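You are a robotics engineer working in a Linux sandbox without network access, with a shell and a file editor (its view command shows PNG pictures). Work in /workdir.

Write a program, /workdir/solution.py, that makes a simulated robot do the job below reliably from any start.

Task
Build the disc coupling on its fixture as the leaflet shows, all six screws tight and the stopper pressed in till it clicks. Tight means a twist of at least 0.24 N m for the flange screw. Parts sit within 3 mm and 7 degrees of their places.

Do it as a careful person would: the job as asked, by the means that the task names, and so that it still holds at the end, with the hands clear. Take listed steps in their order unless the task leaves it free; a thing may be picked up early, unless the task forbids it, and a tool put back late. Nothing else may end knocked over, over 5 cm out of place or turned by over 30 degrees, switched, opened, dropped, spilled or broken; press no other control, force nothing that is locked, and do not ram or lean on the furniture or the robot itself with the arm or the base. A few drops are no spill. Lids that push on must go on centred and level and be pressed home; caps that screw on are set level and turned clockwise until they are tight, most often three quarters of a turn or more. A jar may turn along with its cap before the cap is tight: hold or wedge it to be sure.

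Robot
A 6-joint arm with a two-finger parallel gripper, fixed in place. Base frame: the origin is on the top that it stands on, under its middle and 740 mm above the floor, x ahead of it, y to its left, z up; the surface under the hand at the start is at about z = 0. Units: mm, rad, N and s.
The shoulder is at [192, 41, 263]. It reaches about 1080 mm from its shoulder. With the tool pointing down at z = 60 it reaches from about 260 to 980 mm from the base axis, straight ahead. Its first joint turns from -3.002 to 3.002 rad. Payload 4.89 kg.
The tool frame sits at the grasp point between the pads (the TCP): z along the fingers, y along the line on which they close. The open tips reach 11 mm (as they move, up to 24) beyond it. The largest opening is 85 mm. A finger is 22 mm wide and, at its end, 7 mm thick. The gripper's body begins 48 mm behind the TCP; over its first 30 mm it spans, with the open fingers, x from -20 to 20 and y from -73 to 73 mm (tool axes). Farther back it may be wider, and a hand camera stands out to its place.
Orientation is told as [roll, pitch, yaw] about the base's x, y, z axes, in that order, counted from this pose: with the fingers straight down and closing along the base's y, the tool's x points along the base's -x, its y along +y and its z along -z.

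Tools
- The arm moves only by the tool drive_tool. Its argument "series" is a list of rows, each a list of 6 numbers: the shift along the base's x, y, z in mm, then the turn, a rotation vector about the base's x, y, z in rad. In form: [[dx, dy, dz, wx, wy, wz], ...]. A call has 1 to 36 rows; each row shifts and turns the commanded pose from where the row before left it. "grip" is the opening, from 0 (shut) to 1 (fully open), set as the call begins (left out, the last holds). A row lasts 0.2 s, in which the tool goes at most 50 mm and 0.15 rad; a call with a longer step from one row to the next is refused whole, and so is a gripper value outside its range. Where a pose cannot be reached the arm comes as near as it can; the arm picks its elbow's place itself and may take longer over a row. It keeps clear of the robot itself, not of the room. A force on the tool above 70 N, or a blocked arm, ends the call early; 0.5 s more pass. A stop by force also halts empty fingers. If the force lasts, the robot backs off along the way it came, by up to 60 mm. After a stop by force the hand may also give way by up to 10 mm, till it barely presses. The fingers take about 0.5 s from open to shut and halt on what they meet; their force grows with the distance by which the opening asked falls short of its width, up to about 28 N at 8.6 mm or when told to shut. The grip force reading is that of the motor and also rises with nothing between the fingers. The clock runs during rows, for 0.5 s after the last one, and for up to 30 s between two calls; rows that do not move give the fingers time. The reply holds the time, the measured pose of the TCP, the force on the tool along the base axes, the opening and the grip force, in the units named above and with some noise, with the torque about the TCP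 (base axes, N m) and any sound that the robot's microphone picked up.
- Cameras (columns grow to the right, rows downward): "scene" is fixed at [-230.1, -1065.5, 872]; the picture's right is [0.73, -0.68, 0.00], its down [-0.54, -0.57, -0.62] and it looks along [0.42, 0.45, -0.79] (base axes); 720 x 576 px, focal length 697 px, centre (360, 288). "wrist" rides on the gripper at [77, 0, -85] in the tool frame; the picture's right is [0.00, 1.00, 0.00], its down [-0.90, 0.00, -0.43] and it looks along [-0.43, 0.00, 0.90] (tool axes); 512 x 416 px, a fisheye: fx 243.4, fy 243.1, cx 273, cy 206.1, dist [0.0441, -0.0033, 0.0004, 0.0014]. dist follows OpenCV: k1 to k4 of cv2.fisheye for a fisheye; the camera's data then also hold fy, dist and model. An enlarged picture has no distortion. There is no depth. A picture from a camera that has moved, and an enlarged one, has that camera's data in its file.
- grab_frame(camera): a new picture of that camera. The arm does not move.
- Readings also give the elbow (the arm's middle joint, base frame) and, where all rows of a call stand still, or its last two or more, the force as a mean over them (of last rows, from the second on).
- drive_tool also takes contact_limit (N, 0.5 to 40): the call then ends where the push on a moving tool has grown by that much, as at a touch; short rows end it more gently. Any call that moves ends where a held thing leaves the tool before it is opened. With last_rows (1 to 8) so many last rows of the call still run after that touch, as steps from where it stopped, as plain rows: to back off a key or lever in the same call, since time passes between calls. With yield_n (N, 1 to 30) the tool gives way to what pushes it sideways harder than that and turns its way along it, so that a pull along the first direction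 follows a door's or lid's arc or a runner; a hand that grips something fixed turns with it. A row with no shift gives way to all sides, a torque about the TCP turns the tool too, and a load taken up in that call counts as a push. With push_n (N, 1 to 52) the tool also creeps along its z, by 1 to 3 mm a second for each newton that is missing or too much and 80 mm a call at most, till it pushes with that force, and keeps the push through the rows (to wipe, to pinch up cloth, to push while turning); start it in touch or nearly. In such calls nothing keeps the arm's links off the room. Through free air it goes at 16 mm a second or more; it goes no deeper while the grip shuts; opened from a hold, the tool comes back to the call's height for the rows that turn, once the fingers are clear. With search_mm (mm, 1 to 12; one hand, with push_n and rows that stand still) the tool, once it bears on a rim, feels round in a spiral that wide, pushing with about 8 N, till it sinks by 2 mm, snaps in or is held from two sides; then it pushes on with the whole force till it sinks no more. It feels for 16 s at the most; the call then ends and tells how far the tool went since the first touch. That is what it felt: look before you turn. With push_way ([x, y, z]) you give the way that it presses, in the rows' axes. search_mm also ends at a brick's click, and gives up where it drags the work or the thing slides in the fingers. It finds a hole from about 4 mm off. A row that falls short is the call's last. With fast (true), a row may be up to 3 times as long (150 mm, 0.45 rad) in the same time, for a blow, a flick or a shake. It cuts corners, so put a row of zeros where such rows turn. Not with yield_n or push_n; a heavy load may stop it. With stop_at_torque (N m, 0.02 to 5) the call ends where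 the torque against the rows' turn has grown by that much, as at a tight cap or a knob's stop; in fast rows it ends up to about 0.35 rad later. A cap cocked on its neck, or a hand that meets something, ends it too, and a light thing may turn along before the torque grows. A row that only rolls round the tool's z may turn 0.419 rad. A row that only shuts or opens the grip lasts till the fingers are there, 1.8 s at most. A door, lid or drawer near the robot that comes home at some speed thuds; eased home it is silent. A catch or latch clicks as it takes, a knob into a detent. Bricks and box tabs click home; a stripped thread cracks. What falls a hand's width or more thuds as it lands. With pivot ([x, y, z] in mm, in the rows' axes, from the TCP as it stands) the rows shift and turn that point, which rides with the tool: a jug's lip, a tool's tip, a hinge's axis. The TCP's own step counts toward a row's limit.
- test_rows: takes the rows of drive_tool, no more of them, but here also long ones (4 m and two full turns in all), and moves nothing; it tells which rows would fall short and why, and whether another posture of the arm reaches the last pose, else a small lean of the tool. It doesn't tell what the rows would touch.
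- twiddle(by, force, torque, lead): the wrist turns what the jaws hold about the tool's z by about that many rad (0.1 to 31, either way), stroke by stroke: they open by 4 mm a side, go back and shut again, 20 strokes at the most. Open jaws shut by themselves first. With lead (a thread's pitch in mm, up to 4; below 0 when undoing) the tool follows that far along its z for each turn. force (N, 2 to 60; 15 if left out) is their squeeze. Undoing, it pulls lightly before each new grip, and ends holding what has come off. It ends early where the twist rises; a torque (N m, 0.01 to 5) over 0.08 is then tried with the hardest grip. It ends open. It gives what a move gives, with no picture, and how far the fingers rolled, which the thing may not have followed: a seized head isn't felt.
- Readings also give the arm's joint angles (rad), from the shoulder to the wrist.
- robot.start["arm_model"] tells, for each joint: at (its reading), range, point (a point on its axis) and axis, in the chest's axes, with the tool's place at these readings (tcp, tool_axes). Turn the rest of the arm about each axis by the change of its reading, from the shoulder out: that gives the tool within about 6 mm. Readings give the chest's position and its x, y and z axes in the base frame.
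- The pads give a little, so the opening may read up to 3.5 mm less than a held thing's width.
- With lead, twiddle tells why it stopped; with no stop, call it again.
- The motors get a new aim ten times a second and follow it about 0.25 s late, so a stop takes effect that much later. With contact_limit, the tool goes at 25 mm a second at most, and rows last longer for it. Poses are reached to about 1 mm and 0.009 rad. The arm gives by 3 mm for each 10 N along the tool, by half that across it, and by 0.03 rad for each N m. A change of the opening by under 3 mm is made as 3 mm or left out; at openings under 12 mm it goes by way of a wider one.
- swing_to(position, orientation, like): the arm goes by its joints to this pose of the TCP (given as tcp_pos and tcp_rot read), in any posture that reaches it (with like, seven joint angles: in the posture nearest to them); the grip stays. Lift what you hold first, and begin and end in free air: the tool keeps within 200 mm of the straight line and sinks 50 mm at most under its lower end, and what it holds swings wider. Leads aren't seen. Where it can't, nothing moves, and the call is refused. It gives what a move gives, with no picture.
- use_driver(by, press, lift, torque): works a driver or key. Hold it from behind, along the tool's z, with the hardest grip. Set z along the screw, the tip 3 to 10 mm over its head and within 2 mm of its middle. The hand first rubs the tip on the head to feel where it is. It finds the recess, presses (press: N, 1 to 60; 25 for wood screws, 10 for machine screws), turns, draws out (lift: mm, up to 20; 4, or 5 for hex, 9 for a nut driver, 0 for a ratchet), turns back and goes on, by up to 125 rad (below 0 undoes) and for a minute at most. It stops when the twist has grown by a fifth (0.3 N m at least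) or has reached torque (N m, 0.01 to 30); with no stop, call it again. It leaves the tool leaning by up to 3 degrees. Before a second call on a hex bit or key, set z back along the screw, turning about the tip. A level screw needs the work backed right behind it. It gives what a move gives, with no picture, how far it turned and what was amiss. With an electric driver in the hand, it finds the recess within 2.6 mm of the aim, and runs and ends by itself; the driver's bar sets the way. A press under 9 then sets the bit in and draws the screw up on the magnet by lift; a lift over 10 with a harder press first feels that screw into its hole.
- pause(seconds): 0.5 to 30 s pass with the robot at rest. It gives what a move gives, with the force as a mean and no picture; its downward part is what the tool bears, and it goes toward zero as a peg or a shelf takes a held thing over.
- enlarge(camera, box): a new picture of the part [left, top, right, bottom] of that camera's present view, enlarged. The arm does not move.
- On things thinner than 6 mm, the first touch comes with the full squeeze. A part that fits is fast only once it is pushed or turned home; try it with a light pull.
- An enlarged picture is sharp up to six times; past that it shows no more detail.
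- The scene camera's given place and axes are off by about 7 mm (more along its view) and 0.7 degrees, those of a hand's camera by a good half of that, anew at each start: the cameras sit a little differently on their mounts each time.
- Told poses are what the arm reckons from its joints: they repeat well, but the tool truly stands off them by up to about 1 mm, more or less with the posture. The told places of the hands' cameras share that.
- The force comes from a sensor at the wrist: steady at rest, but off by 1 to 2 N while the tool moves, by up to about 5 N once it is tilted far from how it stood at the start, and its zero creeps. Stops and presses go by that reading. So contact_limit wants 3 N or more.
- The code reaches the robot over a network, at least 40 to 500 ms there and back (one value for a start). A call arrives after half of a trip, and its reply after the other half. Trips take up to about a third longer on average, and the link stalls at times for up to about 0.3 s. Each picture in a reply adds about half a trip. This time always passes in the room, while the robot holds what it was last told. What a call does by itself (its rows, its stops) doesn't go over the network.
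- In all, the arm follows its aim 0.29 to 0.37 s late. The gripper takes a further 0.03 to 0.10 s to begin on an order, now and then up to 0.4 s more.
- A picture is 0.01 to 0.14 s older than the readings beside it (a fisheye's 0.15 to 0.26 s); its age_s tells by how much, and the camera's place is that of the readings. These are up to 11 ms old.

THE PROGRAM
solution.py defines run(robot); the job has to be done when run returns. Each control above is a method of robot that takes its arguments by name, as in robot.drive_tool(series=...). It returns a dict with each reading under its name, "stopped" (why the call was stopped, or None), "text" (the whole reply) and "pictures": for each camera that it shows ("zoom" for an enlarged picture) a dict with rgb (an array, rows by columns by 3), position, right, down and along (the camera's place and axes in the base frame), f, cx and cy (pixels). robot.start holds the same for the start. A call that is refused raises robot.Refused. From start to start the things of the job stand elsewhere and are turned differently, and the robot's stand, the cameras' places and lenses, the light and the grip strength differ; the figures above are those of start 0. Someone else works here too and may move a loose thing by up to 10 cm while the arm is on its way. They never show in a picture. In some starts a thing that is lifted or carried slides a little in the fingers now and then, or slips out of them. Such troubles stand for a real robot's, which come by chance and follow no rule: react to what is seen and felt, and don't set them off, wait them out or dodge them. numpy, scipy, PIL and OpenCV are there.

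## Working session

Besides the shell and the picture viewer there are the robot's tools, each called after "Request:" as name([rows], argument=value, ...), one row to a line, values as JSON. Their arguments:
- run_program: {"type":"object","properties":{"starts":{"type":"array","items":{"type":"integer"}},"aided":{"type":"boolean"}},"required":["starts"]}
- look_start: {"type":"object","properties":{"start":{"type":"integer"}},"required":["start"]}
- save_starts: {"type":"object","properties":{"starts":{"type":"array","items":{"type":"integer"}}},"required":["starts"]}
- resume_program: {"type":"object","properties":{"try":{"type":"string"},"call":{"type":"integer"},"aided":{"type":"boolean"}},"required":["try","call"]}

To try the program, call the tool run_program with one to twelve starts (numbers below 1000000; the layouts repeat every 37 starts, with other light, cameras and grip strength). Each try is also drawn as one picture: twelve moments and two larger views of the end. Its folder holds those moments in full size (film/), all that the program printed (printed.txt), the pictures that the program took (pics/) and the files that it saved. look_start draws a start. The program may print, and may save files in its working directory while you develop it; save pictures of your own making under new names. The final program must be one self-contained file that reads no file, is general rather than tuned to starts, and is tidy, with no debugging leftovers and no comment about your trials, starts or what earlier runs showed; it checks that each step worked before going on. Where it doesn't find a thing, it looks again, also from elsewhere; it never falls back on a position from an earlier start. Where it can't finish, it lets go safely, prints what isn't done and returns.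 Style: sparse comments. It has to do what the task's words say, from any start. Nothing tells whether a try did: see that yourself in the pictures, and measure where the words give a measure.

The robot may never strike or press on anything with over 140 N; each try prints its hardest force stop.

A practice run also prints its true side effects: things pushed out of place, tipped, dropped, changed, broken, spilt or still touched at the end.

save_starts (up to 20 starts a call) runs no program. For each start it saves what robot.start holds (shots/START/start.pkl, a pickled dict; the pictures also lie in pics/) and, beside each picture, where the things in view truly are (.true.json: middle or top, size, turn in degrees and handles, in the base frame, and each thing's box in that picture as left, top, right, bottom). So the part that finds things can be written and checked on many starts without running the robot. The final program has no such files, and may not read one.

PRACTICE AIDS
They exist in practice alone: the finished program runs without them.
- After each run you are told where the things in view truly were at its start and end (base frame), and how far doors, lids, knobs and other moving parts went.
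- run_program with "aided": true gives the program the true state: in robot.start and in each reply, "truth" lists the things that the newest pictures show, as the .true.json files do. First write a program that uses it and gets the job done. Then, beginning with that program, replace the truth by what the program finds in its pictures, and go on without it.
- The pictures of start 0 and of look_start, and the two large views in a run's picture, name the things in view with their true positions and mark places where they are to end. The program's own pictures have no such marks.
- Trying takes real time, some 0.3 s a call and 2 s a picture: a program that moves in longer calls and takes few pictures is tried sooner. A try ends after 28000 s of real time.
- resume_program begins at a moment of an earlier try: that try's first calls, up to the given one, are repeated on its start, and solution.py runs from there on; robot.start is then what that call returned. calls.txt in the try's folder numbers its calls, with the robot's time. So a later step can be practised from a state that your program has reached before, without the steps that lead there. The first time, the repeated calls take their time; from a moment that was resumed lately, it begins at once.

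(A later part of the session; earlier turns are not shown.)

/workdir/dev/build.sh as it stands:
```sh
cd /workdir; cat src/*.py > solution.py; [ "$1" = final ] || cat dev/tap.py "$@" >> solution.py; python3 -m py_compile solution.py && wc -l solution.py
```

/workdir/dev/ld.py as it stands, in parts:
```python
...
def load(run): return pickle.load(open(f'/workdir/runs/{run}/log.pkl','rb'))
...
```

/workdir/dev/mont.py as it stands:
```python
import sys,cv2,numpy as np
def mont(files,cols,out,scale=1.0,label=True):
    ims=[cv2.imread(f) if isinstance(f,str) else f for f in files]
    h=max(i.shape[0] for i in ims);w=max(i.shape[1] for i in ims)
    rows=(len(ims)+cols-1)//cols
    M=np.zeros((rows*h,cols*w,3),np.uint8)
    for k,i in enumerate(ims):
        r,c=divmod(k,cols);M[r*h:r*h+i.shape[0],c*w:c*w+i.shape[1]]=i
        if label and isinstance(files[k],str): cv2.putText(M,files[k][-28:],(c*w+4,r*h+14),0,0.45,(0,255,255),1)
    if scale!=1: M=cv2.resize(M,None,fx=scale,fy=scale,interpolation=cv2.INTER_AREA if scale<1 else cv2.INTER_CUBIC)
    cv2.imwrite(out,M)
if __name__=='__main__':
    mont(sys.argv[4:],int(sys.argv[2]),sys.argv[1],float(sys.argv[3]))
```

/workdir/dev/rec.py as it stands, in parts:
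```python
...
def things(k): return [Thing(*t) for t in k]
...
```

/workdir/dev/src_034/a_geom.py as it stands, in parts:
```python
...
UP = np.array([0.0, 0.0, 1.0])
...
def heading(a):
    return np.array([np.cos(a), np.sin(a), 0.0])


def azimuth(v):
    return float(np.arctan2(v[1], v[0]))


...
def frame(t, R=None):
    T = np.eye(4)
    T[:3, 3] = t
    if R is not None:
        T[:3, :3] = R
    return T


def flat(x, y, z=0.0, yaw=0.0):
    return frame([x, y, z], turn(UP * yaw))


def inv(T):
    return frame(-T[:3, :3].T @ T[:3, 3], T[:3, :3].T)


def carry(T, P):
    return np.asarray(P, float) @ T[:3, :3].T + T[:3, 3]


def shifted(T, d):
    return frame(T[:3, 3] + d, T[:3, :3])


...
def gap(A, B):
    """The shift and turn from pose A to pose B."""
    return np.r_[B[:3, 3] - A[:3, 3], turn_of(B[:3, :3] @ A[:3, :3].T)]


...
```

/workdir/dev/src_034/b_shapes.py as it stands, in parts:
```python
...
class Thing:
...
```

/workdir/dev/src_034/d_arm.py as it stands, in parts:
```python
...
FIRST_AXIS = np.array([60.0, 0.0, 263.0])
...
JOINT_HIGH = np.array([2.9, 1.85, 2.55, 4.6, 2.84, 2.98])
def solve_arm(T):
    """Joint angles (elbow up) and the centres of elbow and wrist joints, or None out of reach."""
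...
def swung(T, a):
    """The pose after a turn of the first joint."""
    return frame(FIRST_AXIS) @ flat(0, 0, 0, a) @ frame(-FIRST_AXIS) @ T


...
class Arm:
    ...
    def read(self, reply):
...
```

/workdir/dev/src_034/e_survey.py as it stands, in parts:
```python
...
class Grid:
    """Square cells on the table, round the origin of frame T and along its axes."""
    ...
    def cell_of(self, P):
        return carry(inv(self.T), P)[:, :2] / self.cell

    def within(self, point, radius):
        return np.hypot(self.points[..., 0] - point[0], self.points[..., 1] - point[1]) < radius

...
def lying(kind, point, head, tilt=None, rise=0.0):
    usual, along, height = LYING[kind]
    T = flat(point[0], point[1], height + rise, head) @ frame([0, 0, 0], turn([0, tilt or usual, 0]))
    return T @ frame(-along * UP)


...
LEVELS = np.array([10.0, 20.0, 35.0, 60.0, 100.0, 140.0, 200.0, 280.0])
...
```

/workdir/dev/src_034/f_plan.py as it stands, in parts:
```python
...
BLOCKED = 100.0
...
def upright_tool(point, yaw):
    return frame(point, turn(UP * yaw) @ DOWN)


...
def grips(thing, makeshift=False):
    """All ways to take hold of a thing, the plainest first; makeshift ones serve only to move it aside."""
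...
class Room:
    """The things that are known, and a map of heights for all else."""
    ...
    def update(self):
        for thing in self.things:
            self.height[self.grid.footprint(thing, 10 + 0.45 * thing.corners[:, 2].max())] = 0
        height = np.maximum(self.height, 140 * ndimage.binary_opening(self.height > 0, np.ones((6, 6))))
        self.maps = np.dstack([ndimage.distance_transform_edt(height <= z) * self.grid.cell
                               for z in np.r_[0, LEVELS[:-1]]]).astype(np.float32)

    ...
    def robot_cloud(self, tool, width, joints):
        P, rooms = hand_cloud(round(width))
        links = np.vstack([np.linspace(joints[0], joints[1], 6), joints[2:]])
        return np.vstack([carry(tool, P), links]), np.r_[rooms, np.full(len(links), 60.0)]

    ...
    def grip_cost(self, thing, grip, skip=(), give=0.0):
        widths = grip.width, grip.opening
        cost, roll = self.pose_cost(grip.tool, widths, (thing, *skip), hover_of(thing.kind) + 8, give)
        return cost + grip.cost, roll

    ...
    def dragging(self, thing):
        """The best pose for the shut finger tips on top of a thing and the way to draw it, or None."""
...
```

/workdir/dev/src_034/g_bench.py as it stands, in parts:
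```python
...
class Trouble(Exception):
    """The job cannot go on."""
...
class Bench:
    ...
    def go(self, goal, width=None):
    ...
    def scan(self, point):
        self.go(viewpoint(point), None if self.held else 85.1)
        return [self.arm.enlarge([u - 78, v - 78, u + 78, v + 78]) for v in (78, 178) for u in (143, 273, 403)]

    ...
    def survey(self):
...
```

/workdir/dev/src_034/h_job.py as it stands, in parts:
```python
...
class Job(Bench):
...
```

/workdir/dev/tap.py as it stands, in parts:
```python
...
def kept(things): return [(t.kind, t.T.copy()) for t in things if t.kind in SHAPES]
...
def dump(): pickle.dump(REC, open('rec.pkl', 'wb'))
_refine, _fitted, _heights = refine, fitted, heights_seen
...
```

View /workdir/runs/032_start238/film.png

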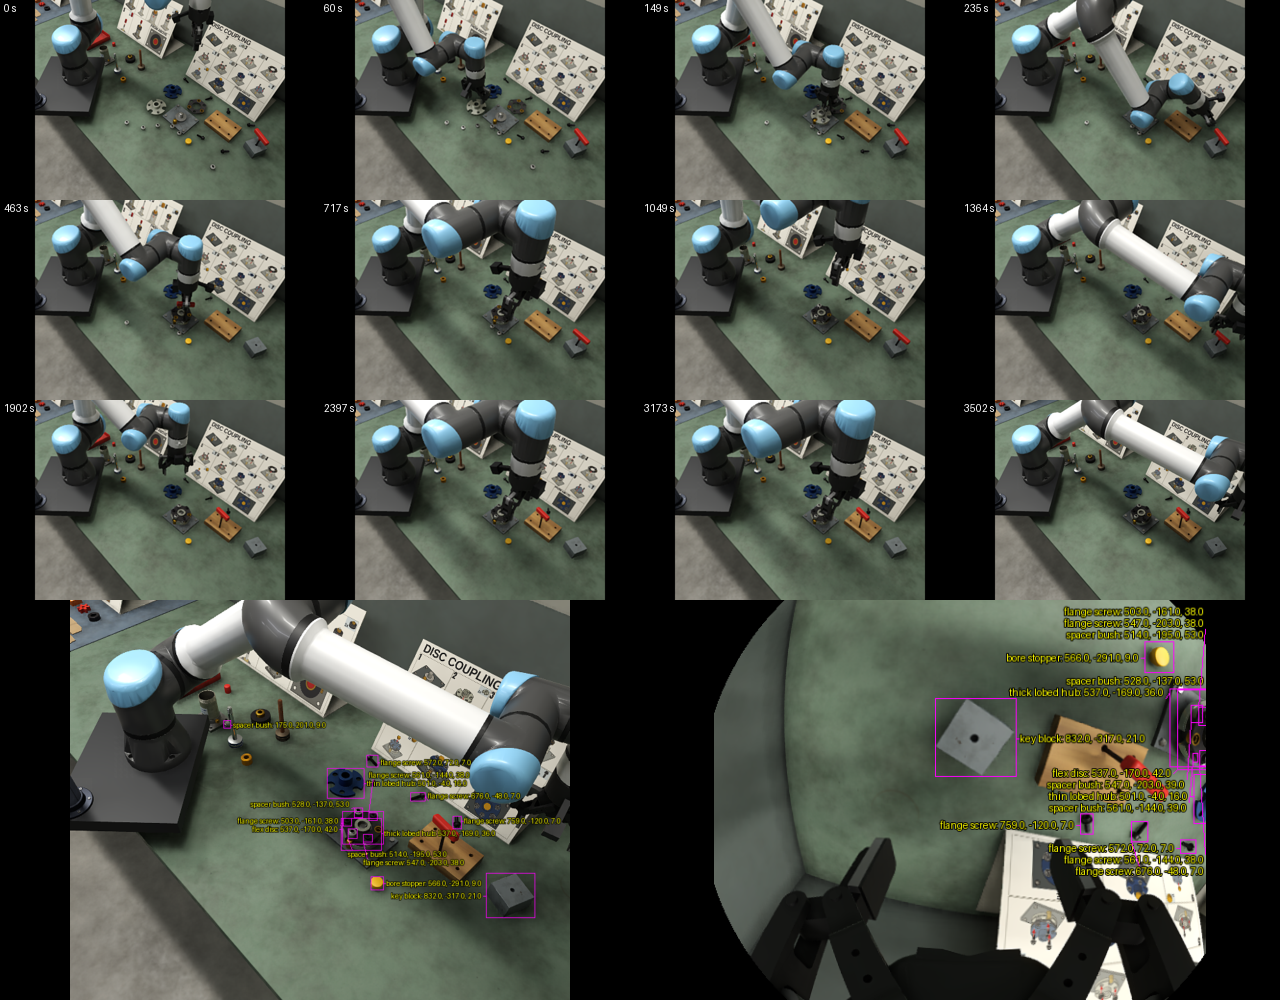

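```bash
cd /workdir && cat > dev/near.py <<'E'


def near_build(self):
    self.survey()
    F = self.things[0].T
    place = carry(F, [-10, -388, 0])
    out = dict(things=kept(self.things), height=self.room.height.copy(), place=place, scans=[])
    for a in (-0.8, -0.4, 0.0, 0.4, 0.8):
        views = self.scan(swung(frame(place), a)[:3, 3])
        out['scans'].append((a, views[0].eye, _heights(views, self.room.grid)))
    pickle.dump(out, open('near.pkl', 'wb'))
    JOINT_HIGH[2] = 2.8
    for r in (340, 300, 275):
        p = FIRST_AXIS * [1, 1, 0] + heading(azimuth(carry(F, [150, -330, 0]) - FIRST_AXIS)) * r
        for yaw in (0.0, 1.57, -1.57):
            T = upright_tool(p + UP * 190, azimuth(p - FIRST_AXIS) + yaw)
            if r == 340 and yaw == 0: self.go(T, 30)
            low = shifted(T, UP * -160)
            rows = [[float(v) for v in gap(self.arm.aim, T)], [0, 0, -80, 0, 0, 0], [0, 0, -80, 0, 0, 0]]
            print(r, yaw, solve_arm(low)[0].round(2), self.arm.robot.test_rows(series=rows)['text'][:260].replace('\n', ' | '))
    raise Trouble('end of practice')
Job.build = near_build
E
bash dev/build.sh dev/near.py
```

```text
2651 solution.py
```

Request:
run_program(starts=[15,16], aided=true)

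```text
start 15: the program ran to its end; ended at 108 s after 108 calls; force stops 0; side effects: none; picture: runs/035_start15/film.png
truly, at the start (base frame, mm): thick lobed hub middle [209.0, -492.0, 16.0], turned 174.0 degrees; flex disc middle [415.0, -650.0, 6.0], turned 88.0 degrees; thin lobed hub middle [388.0, -422.0, 16.0], turned 20.0 degrees; spacer bush middle [286.0, -546.0, 8.0], turned -178.0 degrees; spacer bush middle [434.0, -917.0, 8.0], turned 56.0 degrees; spacer bush middle [202.0, -925.0, 8.0], turned 167.0 degrees; spacer bush middle [191.0, -648.0, 8.0], turned -113.0 degrees; spacer bush middle [97.0, -607.0, 8.0], turned -43.0 degrees; spacer bush middle [140.0, -898.0, 8.0], turned 109.0 degrees; flange screw middle [376.0, -573.0, 7.0], turned -38.0 degrees; flange screw middle [287.0, -817.0, 7.0], turned 138.0 degrees; flange screw middle [441.0, -534.0, 7.0], turned 23.0 degrees; flange screw middle [434.0, -735.0, 7.0], turned 118.0 degrees; flange screw middle [82.0, -713.0, 7.0], turned -70.0 degrees; flange screw middle [232.0, -805.0, 7.0], turned -147.0 degrees; bore stopper middle [281.0, -751.0, 9.0], turned 152.0 degrees
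truly, at the end (base frame, mm): thick lobed hub middle [209.0, -492.0, 16.0], turned 174.0 degrees; flex disc middle [415.0, -650.0, 6.0], turned 88.0 degrees; thin lobed hub middle [388.0, -422.0, 16.0], turned 20.0 degrees; spacer bush middle [434.0, -917.0, 8.0], turned 56.0 degrees; spacer bush middle [202.0, -925.0, 8.0], turned 167.0 degrees; spacer bush middle [191.0, -648.0, 8.0], turned -113.0 degrees; spacer bush middle [97.0, -607.0, 8.0], turned -43.0 degrees; spacer bush middle [140.0, -898.0, 8.0], turned 109.0 degrees; flange screw middle [441.0, -534.0, 7.0], turned 23.0 degrees; flange screw middle [434.0, -735.0, 7.0], turned 118.0 degrees; flange screw middle [82.0, -713.0, 7.0], turned -70.0 degrees; stop sleeve middle [220.0, -280.0, 10.0], turned -90.0 degrees; new piston middle [240.0, -205.0, 63.0], turned -90.0 degrees; rusty piston middle [350.0, -270.0, 63.0], turned -90.0 degrees; knurled gland middle [350.0, -175.0, 16.0], turned -90.0 degrees; cylinder barrel middle [250.0, -80.0, 44.0], turned -90.0 degrees
340 0.0 [-1.82  0.37  2.62  2.99  1.57 -0.41] every row is in reach
340 1.57 [-1.82  0.37  2.62  2.99  1.57 -1.98] every row is in reach
340 -1.57 [-1.82  0.37  2.62  2.99  1.57  1.16] every row is in reach
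300 0.0 [-1.88  0.34  2.73  3.08  1.57 -0.46] every row is in reach
300 1.57 [-1.88  0.34  2.73  3.08  1.57 -2.03] every row is in reach
300 -1.57 [-1.88  0.34  2.73  3.08  1.57  1.11] every row is in reach
275 0.0 [-1.93  0.34  2.81  3.14  1.57 -0.51] would fall short: row 3 (row 3: the arm would meet the robot's body; short by 38.0 mm and 0.0 rad; no clear posture reaches the last pose from here; it does with the tool turned by [0.157, 0.209, 0.0] rad about the base axes)
275 1.57 [-1.93  0.34  2.81  3.14  1.57 -2.08] would fall short: row 3 (row 3: the arm would meet the robot's body; short by 36.0 mm and 0.0 rad; no clear posture reaches the last pose from here; it does with the tool turned by [0.157, 0.209, 0.0] rad about the base axes)
275 -1.57 [-1.93  0.34  2.81  3.14  1.57  1.06] would fall short: row 3 (row 3: the arm would meet the robot's body; short by 35.0 mm and 0.0 rad; no clear posture reaches the last pose from here; it does with the tool turned by [0.262, 0.035, 0.0] rad about the base axes)
Not done: end of practice
Not done: 1 x thick hub not fitted
Not done: 6 x bush not fitted
Not done: 1 x disc not fitted
Not done: 1 x thin hub not fitted
Not done: 1 x stopper not fitted
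Not done: 6 x screw not fitted
Not done: 6 screws not tight
calls 108, robot 108 s, real 97 s

start 16: the program ran to its end; ended at 109 s after 108 calls; force stops 0; side effects: none; picture: runs/035_start16/film.png
truly, at the start (base frame, mm): thick lobed hub middle [426.0, -110.0, 16.0], turned -44.0 degrees; flex disc middle [614.0, -100.0, 6.0], turned -81.0 degrees; thin lobed hub middle [501.0, -4.0, 16.0], turned 167.0 degrees; spacer bush middle [297.0, -203.0, 8.0], turned -7.0 degrees; spacer bush middle [528.0, -251.0, 8.0], turned 81.0 degrees; spacer bush middle [655.0, -400.0, 8.0], turned 97.0 degrees; spacer bush middle [435.0, -215.0, 8.0], turned -4.0 degrees; spacer bush middle [372.0, -227.0, 8.0], turned 1.0 degrees; spacer bush middle [499.0, -218.0, 8.0], turned 137.0 degrees; flange screw middle [759.0, -120.0, 7.0], turned 37.0 degrees; flange screw middle [848.0, -197.0, 7.0], turned 78.0 degrees; flange screw middle [714.0, -329.0, 7.0], turned -63.0 degrees; flange screw middle [572.0, 72.0, 7.0], turned -7.0 degrees; flange screw middle [676.0, -48.0, 7.0], turned 153.0 degrees; flange screw middle [619.0, -263.0, 7.0], turned 97.0 degrees; bore stopper middle [566.0, -291.0, 9.0], turned -166.0 degrees
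truly, at the end (base frame, mm): thick lobed hub middle [426.0, -110.0, 16.0], turned -44.0 degrees; flex disc middle [614.0, -100.0, 6.0], turned -81.0 degrees; thin lobed hub middle [501.0, -4.0, 16.0], turned 167.0 degrees; spacer bush middle [297.0, -203.0, 8.0], turned -7.0 degrees; spacer bush middle [528.0, -251.0, 8.0], turned 81.0 degrees; spacer bush middle [655.0, -400.0, 8.0], turned 97.0 degrees; spacer bush middle [435.0, -215.0, 8.0], turned -4.0 degrees; spacer bush middle [372.0, -227.0, 8.0], turned 1.0 degrees; spacer bush middle [499.0, -218.0, 8.0], turned 137.0 degrees; flange screw middle [759.0, -120.0, 7.0], turned 37.0 degrees; flange screw middle [848.0, -197.0, 7.0], turned 78.0 degrees; flange screw middle [714.0, -329.0, 7.0], turned -63.0 degrees; flange screw middle [572.0, 72.0, 7.0], turned -7.0 degrees; flange screw middle [676.0, -48.0, 7.0], turned 153.0 degrees; flange screw middle [619.0, -263.0, 7.0], turned 97.0 degrees; bore stopper middle [566.0, -291.0, 9.0], turned -166.0 degrees
340 0.0 [-0.7   0.37  2.62  2.99  1.57 -0.41] every row is in reach
340 1.57 [-0.7   0.37  2.62  2.99  1.57 -1.98] every row is in reach
340 -1.57 [-0.7   0.37  2.62  2.99  1.57  1.16] every row is in reach
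300 0.0 [-0.75  0.34  2.73  3.08  1.57 -0.46] every row is in reach
300 1.57 [-0.75  0.34  2.73  3.08  1.57 -2.03] every row is in reach
300 -1.57 [-0.75  0.34  2.73  3.08  1.57  1.11] every row is in reach
275 0.0 [-0.8   0.34  2.81  3.14  1.57 -0.51] would fall short: row 3 (row 3: the arm would meet the robot's body; short by 33.0 mm and 0.0 rad; no clear posture reaches the last pose from here; it does with the tool turned by [-0.122, 0.227, 0.0] rad about the base axes)
275 1.57 [-0.8   0.34  2.81  3.14  1.57 -2.08] would fall short: row 3 (row 3: the arm would meet the robot's body; short by 34.0 mm and 0.0 rad; no clear posture reaches the last pose from here; it does with the tool turned by [-0.07, -0.244, 0.0] rad about the base axes)
275 -1.57 [-0.8   0.34  2.81  3.14  1.57  1.06] would fall short: row 3 (row 3: the arm would meet the robot's body; short by 31.0 mm and 0.0 rad; no clear posture reaches the last pose from here; it does with the tool turned by [0.07, 0.244, 0.0] rad about the base axes)
Not done: end of practice
Not done: 1 x thick hub not fitted
Not done: 6 x bush not fitted
Not done: 1 x disc not fitted
Not done: 1 x thin hub not fitted
Not done: 1 x stopper not fitted
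Not done: 6 x screw not fitted
Not done: 6 screws not tight
calls 108, robot 108 s, real 95 s
```

```bash
cd /workdir && cp dev/solution_034.py solution.py; ls runs | tail -2
```

```text
035_start15
035_start16
```

```bash
cd /workdir && cat > dev/r274e.py <<'E'
exec(open('/workdir/dev/r274.py').read().split("\nif __name__")[0])
from multiprocessing import Pool
def setup(st):
    D=pickle.load(open('/workdir/runs/035_start%d/near.pkl'%st,'rb'));R=pickle.load(open('/workdir/runs/035_start%d/rec.pkl'%st,'rb'))
    H=[r for r in R if r['what']=='heights'][0]['H'].astype(float)
    th=[Thing(*k) for k in D['things']];room=Room(Grid(th[0].T,5.),H,th);room.height=D['height'].copy();del th[4:]
    return D,room
def variant(D,room,v):
    old=D['height'];JOINT_HIGH[2]=2.55 if v=='A' else 2.72
    wide=ndimage.binary_opening(old>0,np.ones((6,6)));H=np.maximum(old,140*wide)
    if v in 'CDE':
        new=np.minimum(old,np.min([h for a,_,h in D['scans'] if a],axis=0))
        core=wide if v=='C' else ndimage.binary_erosion(wide,np.ones((3,3))) if v=='D' else ndimage.binary_erosion(wide,np.ones((3,3)),2)
        H=np.maximum(new,140*core);own=room.grid.within(np.zeros(3),250);H[own]=np.minimum(H[own],140)
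    room.maps=np.dstack([ndimage.distance_transform_edt(H<=z)*5 for z in np.r_[0,LEVELS[:-1]]]).astype(np.float32);return H
CL=[((220,-280),14,20),((240,-205),20,18),((240,-205),5,126),((350,-270),20,18),((350,-270),5,126),((350,-175),24,32),((250,-80),32,10),((250,-80),19,88)]
F15=flat(260,-650,0,np.pi)
def clear(room,P):
    Q=carry(F15@inv(room.things[0].T),P)
    return np.min([np.hypot(np.maximum(np.hypot(Q[:,0]-c[0],Q[:,1]-c[1])-r,0),np.maximum(Q[:,2]-h,0)) for c,r,h in CL],axis=0)
def trial(a):
    st,v=a;D,room=setup(st);variant(D,room,v);rng=np.random.default_rng(1);res=[];worst=99
    while len(res)<40:
        p=np.r_[rng.uniform(140,400),rng.uniform(-350,-200),0];kind=('screw','bush')[len(res)%2];yaw=rng.uniform(0,7)
        if not res: p,yaw=np.array([266.,-257.5,0]),np.radians(142)
        t=Thing(kind,room.things[0].T@inv(F15)@lying(kind,p,yaw))
        if clear(room,carry(t.T,t.shape.edges[:,:3])).min()<1: continue
        room.things.append(t);G=next((g for g in grips(t,True) if room.grip_cost(t,g)[0]<BLOCKED),None);d=None if G else room.dragging(t)
        for T,w in [(G.tool,G.opening)] if G else [(d[0],0)] if d else []:
            for up in (0,20,40):
                P,r=room.robot_cloud(shifted(T,UP*up),w,solve_arm(T)[1]);worst=min(worst,(clear(room,P)-r).min())
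        res.append('g' if G else 'd' if d else '.');room.things.pop()
    return st,v,''.join(res),40-res.count('.'),round(worst,1)
if __name__=='__main__':
    with Pool(4) as pool:
        for r in pool.imap(trial,[(s,v) for s in (15,16) for v in 'ABCDE']): print(r,flush=True)
    rows=[]
    for st in (15,16):
        D,room=setup(st);c=room.grid.cell_of(D['place'][None])[0].round().astype(int);ims=[]
        for v in 'ACDE':
            im=cv2.applyColorMap((np.sqrt(variant(D,room,v)/280)*255).astype(np.uint8),cv2.COLORMAP_JET);im[c[1],c[0]]=255
            for cc,r,h in CL:
                q=room.grid.cell_of(carry(room.things[0].T@inv(F15),np.r_[cc,0.][None]))[0].round().astype(int);im[q[1],q[0]]=0
            ims.append(cv2.resize(im[c[1]-55:c[1]+15,c[0]-32:c[0]+32],None,fx=5,fy=5,interpolation=cv2.INTER_NEAREST))
        rows.append(np.hstack(ims))
    cv2.imwrite('/tmp/h.png',np.vstack(rows))
E
nproc; time OMP_NUM_THREADS=1 python dev/r274e.py
```

```text
2
(15, 'A', '...gd.ggddgd.gg.g..dd..g.dgdggg..g..g.gg', 24, np.float64(9.4))
(15, 'B', '...gd.ggddgd.gg.g..dd..g.dgdggg..g..g.gg', 24, np.float64(9.4))
(15, 'C', 'ddggg.gggggddgg.g.gdd.dggdgggggd.g..g.gg', 32, np.float64(-8.1))
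(15, 'D', 'dgggg.gggggdggg.g.ggg.dggggggggd.g..g.gg', 32, np.float64(-8.1))
(15, 'E', 'dgggg.gggggdggg.g.ggg.dggggggggdgg..g.gg', 33, np.float64(-8.1))
(16, 'A', '.d.g..gg..g..gg.g..d...g.d..g.g.....g.gg', 16, np.float64(6.3))
(16, 'B', '.d.g..gg..g..gg.g..d...g.d..g.g.....g.gg', 16, np.float64(6.3))
(16, 'C', '.d.g..gg..g..gg.g..d...g.d..ggg..g..g.gg', 18, np.float64(6.3))
(16, 'D', '.g.gd.gg..g..gg.g..g...g.g..ggg..g..g.gg', 19, np.float64(6.3))
(16, 'E', '.g.gd.gg..g..gg.g..g...g.g..ggg..g..g.gg', 19, np.float64(6.3))
real	2m36.299s
user	4m28.631s
sys	0m0.508s
```

View /tmp/h.png

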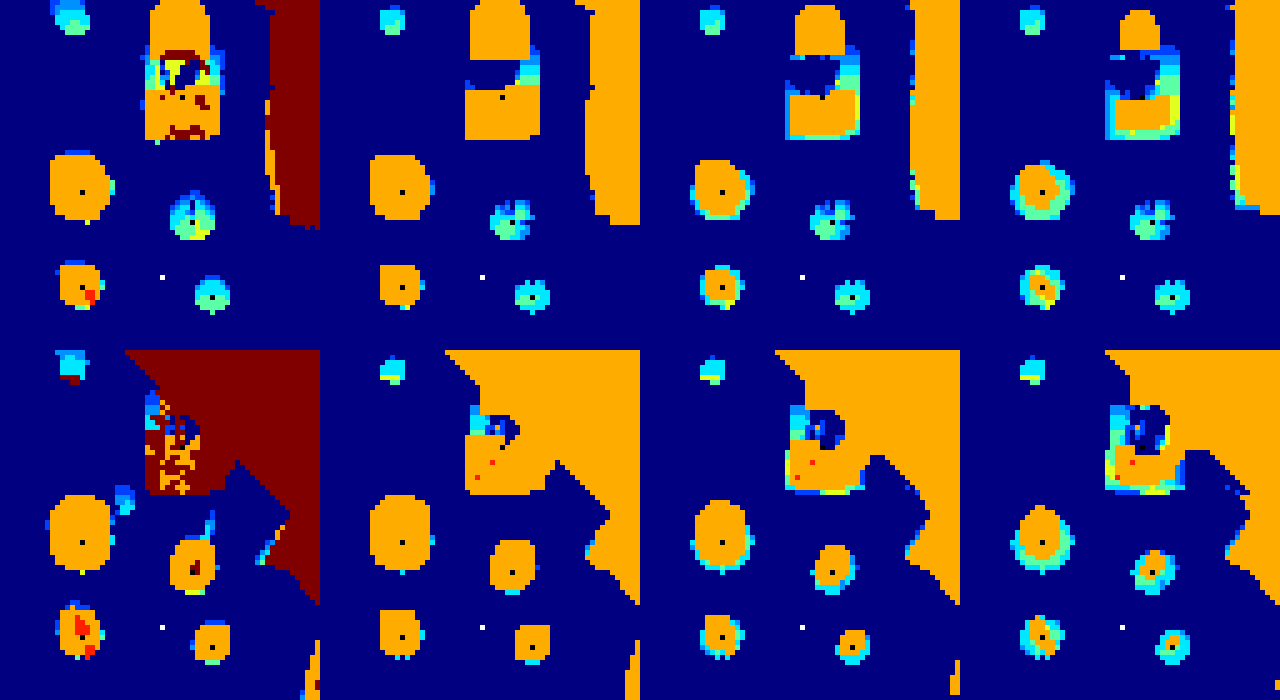

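```bash
cd /workdir && P=runs/034_start274/pics; ls $P | grep png | awk -F_ '$1>=722 && $1<=744' | tr '\n' ' '; python - <<'E'
import json,glob,os
import numpy as np
for f in sorted(glob.glob('runs/034_start274/pics/*.json')):
    n=int(os.path.basename(f)[:3])
    if 715<=n<=743:
        d=json.load(open(f))
        print(os.path.basename(f), np.round(d['position']), np.round(d['along'],2), round(d['f']))
E
sed -n 662,690p runs/034_start274/calls.txt | tr '\n' ';'; python dev/mont.py /tmp/m1.png 4 0.7 $(ls $P/*.png | awk -F/ '{n=substr($NF,1,3)+0; if(n>=728&&n<=748) print}' | tail -12); sed -n '/    def take(self/,/arm.grip(0)/p' solution.py
```

```text
724_zoom.png 735_zoom.png 740_zoom.png 743_zoom.png 744_zoom.png 717_zoom.json [ 314. -602.  204.] [-0.41 -0.18 -0.89] 1397
720_zoom.json [ 314. -602.  245.] [-0.41 -0.18 -0.89] 613
721_zoom.json [ 314. -602.  245.] [-0.41 -0.18 -0.89] 1355
724_zoom.json [ 384. -682.  150.] [ 0.31 -0.4  -0.86] 1408
735_zoom.json [ 357. -463.  180.] [-0.2   0.11 -0.97] 1397
740_zoom.json [ 356. -464.  187.] [-0.2   0.12 -0.97] 1263
743_zoom.json [ 312. -454.  440.] [ 0.21 -0.38 -0.9 ] 265
662 1197.4 s drive_tool;663 1197.7 s enlarge;664 1198.1 s enlarge;665 1229.8 s drive_tool;666 1229.9 s enlarge;667 1231.7 s drive_tool;668 1233.4 s drive_tool;669 1235.0 s drive_tool;670 1236.8 s drive_tool;671 1241.2 s drive_tool;672 1242.9 s drive_tool;673 1245.1 s drive_tool;674 1246.6 s drive_tool;675 1248.2 s drive_tool;676 1251.4 s drive_tool;677 1251.5 s enlarge;678 1253.2 s drive_tool;679 1255.2 s drive_tool;680 1256.8 s drive_tool;681 1258.6 s drive_tool;682 1258.8 s enlarge;683 1261.3 s drive_tool;684 1263.7 s drive_tool;685 1263.9 s enlarge;686 1264.1 s enlarge;687 1264.4 s enlarge;688 1264.6 s enlarge;689 1264.9 s enlarge;690 1265.2 s enlarge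;    def take(self, thing, grip):
        arm, hover = self.arm, hover_of(thing.kind)
        self.go(shifted(grip.tool, UP * hover), grip.opening)
        local = inv(thing.T) @ grip.tool
        self.look(thing)
        planned = thing.T @ local
        grip = min((g for g in grips(thing, True) if g.opening == grip.opening),
                   key=lambda g: norm(gap(g.tool, planned) * [1, 1, 1, 200, 200, 200]), default=grip)
        if self.room.grip_cost(thing, grip, give=1.0)[0] >= BLOCKED:
            raise Mishap('there is no room for the fingers at the %s' % thing.kind)
        top = max(thing.corners[:, 2].max() - (grip.tool[2, 3] - tip_reach(grip.opening)), 0)
        up = thing.T[:3, 2] if thing.kind == 'disc' else UP
        arm.follow([shifted(grip.tool, up * min(top + 5, hover))], rest=2, free=True)
        arm.follow([grip.tool], step=5, rest=1, contact_limit=5)
        if arm.T[2, 3] - grip.tool[2, 3] > 2.0:
            self.room.banned.append(planned)
            self.rise(hover)
            raise Mishap('the fingers met something at the %s' % thing.kind, thing.middle)
        arm.grip(0)
```

View /tmp/m1.png

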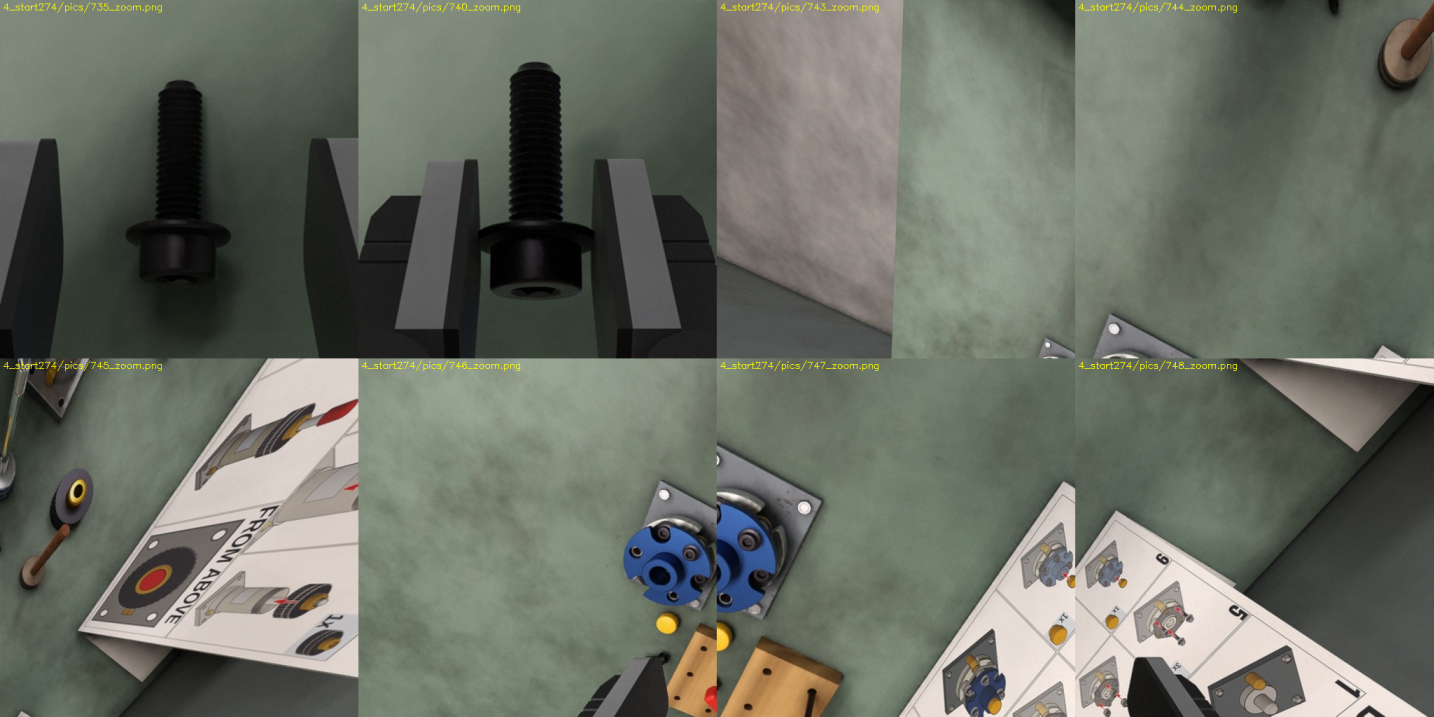

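```bash
cd /workdir && cmp solution.py runs/034_start274/solution.py && echo restored && cat > dev/r274f.py <<'E'
exec(open('/workdir/dev/r274.py').read().split("\nif __name__")[0])
F15=flat(260,-650,0,np.pi);rows=[]
for f in sorted(glob.glob('/workdir/runs/03[0-5]_start*/rec.pkl')):
    R=pickle.load(open(f,'rb'));H=[r for r in R if r['what']=='heights'][0]['H'].astype(float)
    S=[r for r in R if r['what']=='state' and len(r['things'])>5]
    th=[Thing(*k) for k in S[0]['things']];room=Room(Grid(th[0].T,5.),H,th);g=room.grid;h=room.height
    pin=g.within(carry(th[0].T@inv(F15),[240,-205,0]),5);L=carry(inv(th[0].T),g.points)
    work=(L[...,0]>-200)&(L[...,0]<330)&(L[...,1]>-330)&(L[...,1]<450)
    out=[]
    for close,size in ((1,6),(3,6),(4,6),(5,6)):
        m=h>0
        if close>1: m=ndimage.binary_closing(m,np.ones((close,close)))
        Hh=np.maximum(h,140*ndimage.binary_opening(m,np.ones((size,size))))
        out+=[Hh[pin].max()>=140,int(((Hh>h)&work).sum())]
    rows.append(out+[int(((h>0)&work).sum())])
A=np.array(rows);print(len(A),'pin covered',A[:,0:8:2].sum(0),'runs with raised cells in the work area',(A[:,1:8:2]>0).sum(0),'max',A[:,1:8:2].max(0),'runs with any cells',(A[:,8]>0).sum())
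print(A[(A[:,1:8:2]>0).any(1)])
E
time python dev/r274f.py
```

```text
restored
38 pin covered [35 38 38 38] runs with raised cells in the work area [7 7 7 7] max [22 23 26 26] runs with any cells 10
[[  1  16   1  23   1  26   1  26 327]
 [  1   2   1   4   1   4   1   4 296]
 [  1   3   1   4   1   4   1   4 209]
 [  1  10   1  14   1  17   1  17 289]
 [  1   8   1   8   1   8   1   8 206]
 [  1   9   1   9   1   9   1   9 235]
 [  1  22   1  22   1  22   1  22 237]]
real	0m7.479s
user	0m5.872s
sys	0m0.258s
```

```bash
cd /workdir && python - <<'E'
p='src/f_plan.py';s=open(p).read()
old="""        height = np.maximum(self.height, 140 * ndimage.binary_opening(self.height > 0, np.ones((6, 6))))
"""
new="""        # Anything broad may bear a bright rod that mirrors the mat.
        broad = ndimage.binary_opening(ndimage.binary_closing(self.height > 0, np.ones((3, 3))), np.ones((6, 6)))
        height = np.maximum(self.height, 140 * broad)
"""
assert s.count(old)==1;open(p,'w').write(s.replace(old,new))
E
bash dev/build.sh final && diff dev/solution_034.py solution.py; awk 'length>120' solution.py | wc -l; cd dev && (timeout 240 python mock.py 22 27 | grep -E "DONE|TROUBLE|UNREACH|Error" & timeout 240 python mock.py 15 33 | grep -E "DONE|TROUBLE|UNREACH|Error"; wait); cd ..; cat src/*.py | cmp - solution.py && echo "final build in place"
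```

```text
2517 solution.py
1465c1465,1467
<         height = np.maximum(self.height, 140 * ndimage.binary_opening(self.height > 0, np.ones((6, 6))))
---
>         # Anything broad may bear a bright rod that mirrors the mat.
>         broad = ndimage.binary_opening(ndimage.binary_closing(self.height > 0, np.ones((3, 3))), np.ones((6, 6)))
>         height = np.maximum(self.height, 140 * broad)
0
final build in place
```

```bash
cd /workdir && time python dev/r274.py | tail -4; cd dev && timeout 45 python -u mock.py 22 2>&1 | head -8
```

```text
bush [  97.5 -606.9   -0. ] y0.0 z[0.0, -0.0, 1.0]
bush [ 140.5 -898.1    0. ] y0.0 z[0.0, -0.0, 1.0]
bush [ 433.3 -915.5   -0. ] y-0.0 z[0.0, -0.0, 1.0]
next pic 73 {}
START 22
  take thick hub r439 tilt0 lean0 w36 c0 -> z19 lean0
  take bush r906 tilt0 lean0 w19 c0 -> z29 lean0
  take bush r846 tilt0 lean0 w19 c0 -> z30 lean0
  take bush r779 tilt0 lean0 w19 c0 -> z30 lean0
  take disc r590 tilt0 lean0 w83 c0 -> z34 lean0
  take screw r713 tilt78 lean52 w18 c14 -> z59 lean26
  take screw r540 tilt78 lean45 w18 c11 -> z60 lean33
real	0m23.576s
user	0m23.751s
sys	0m0.491s
```

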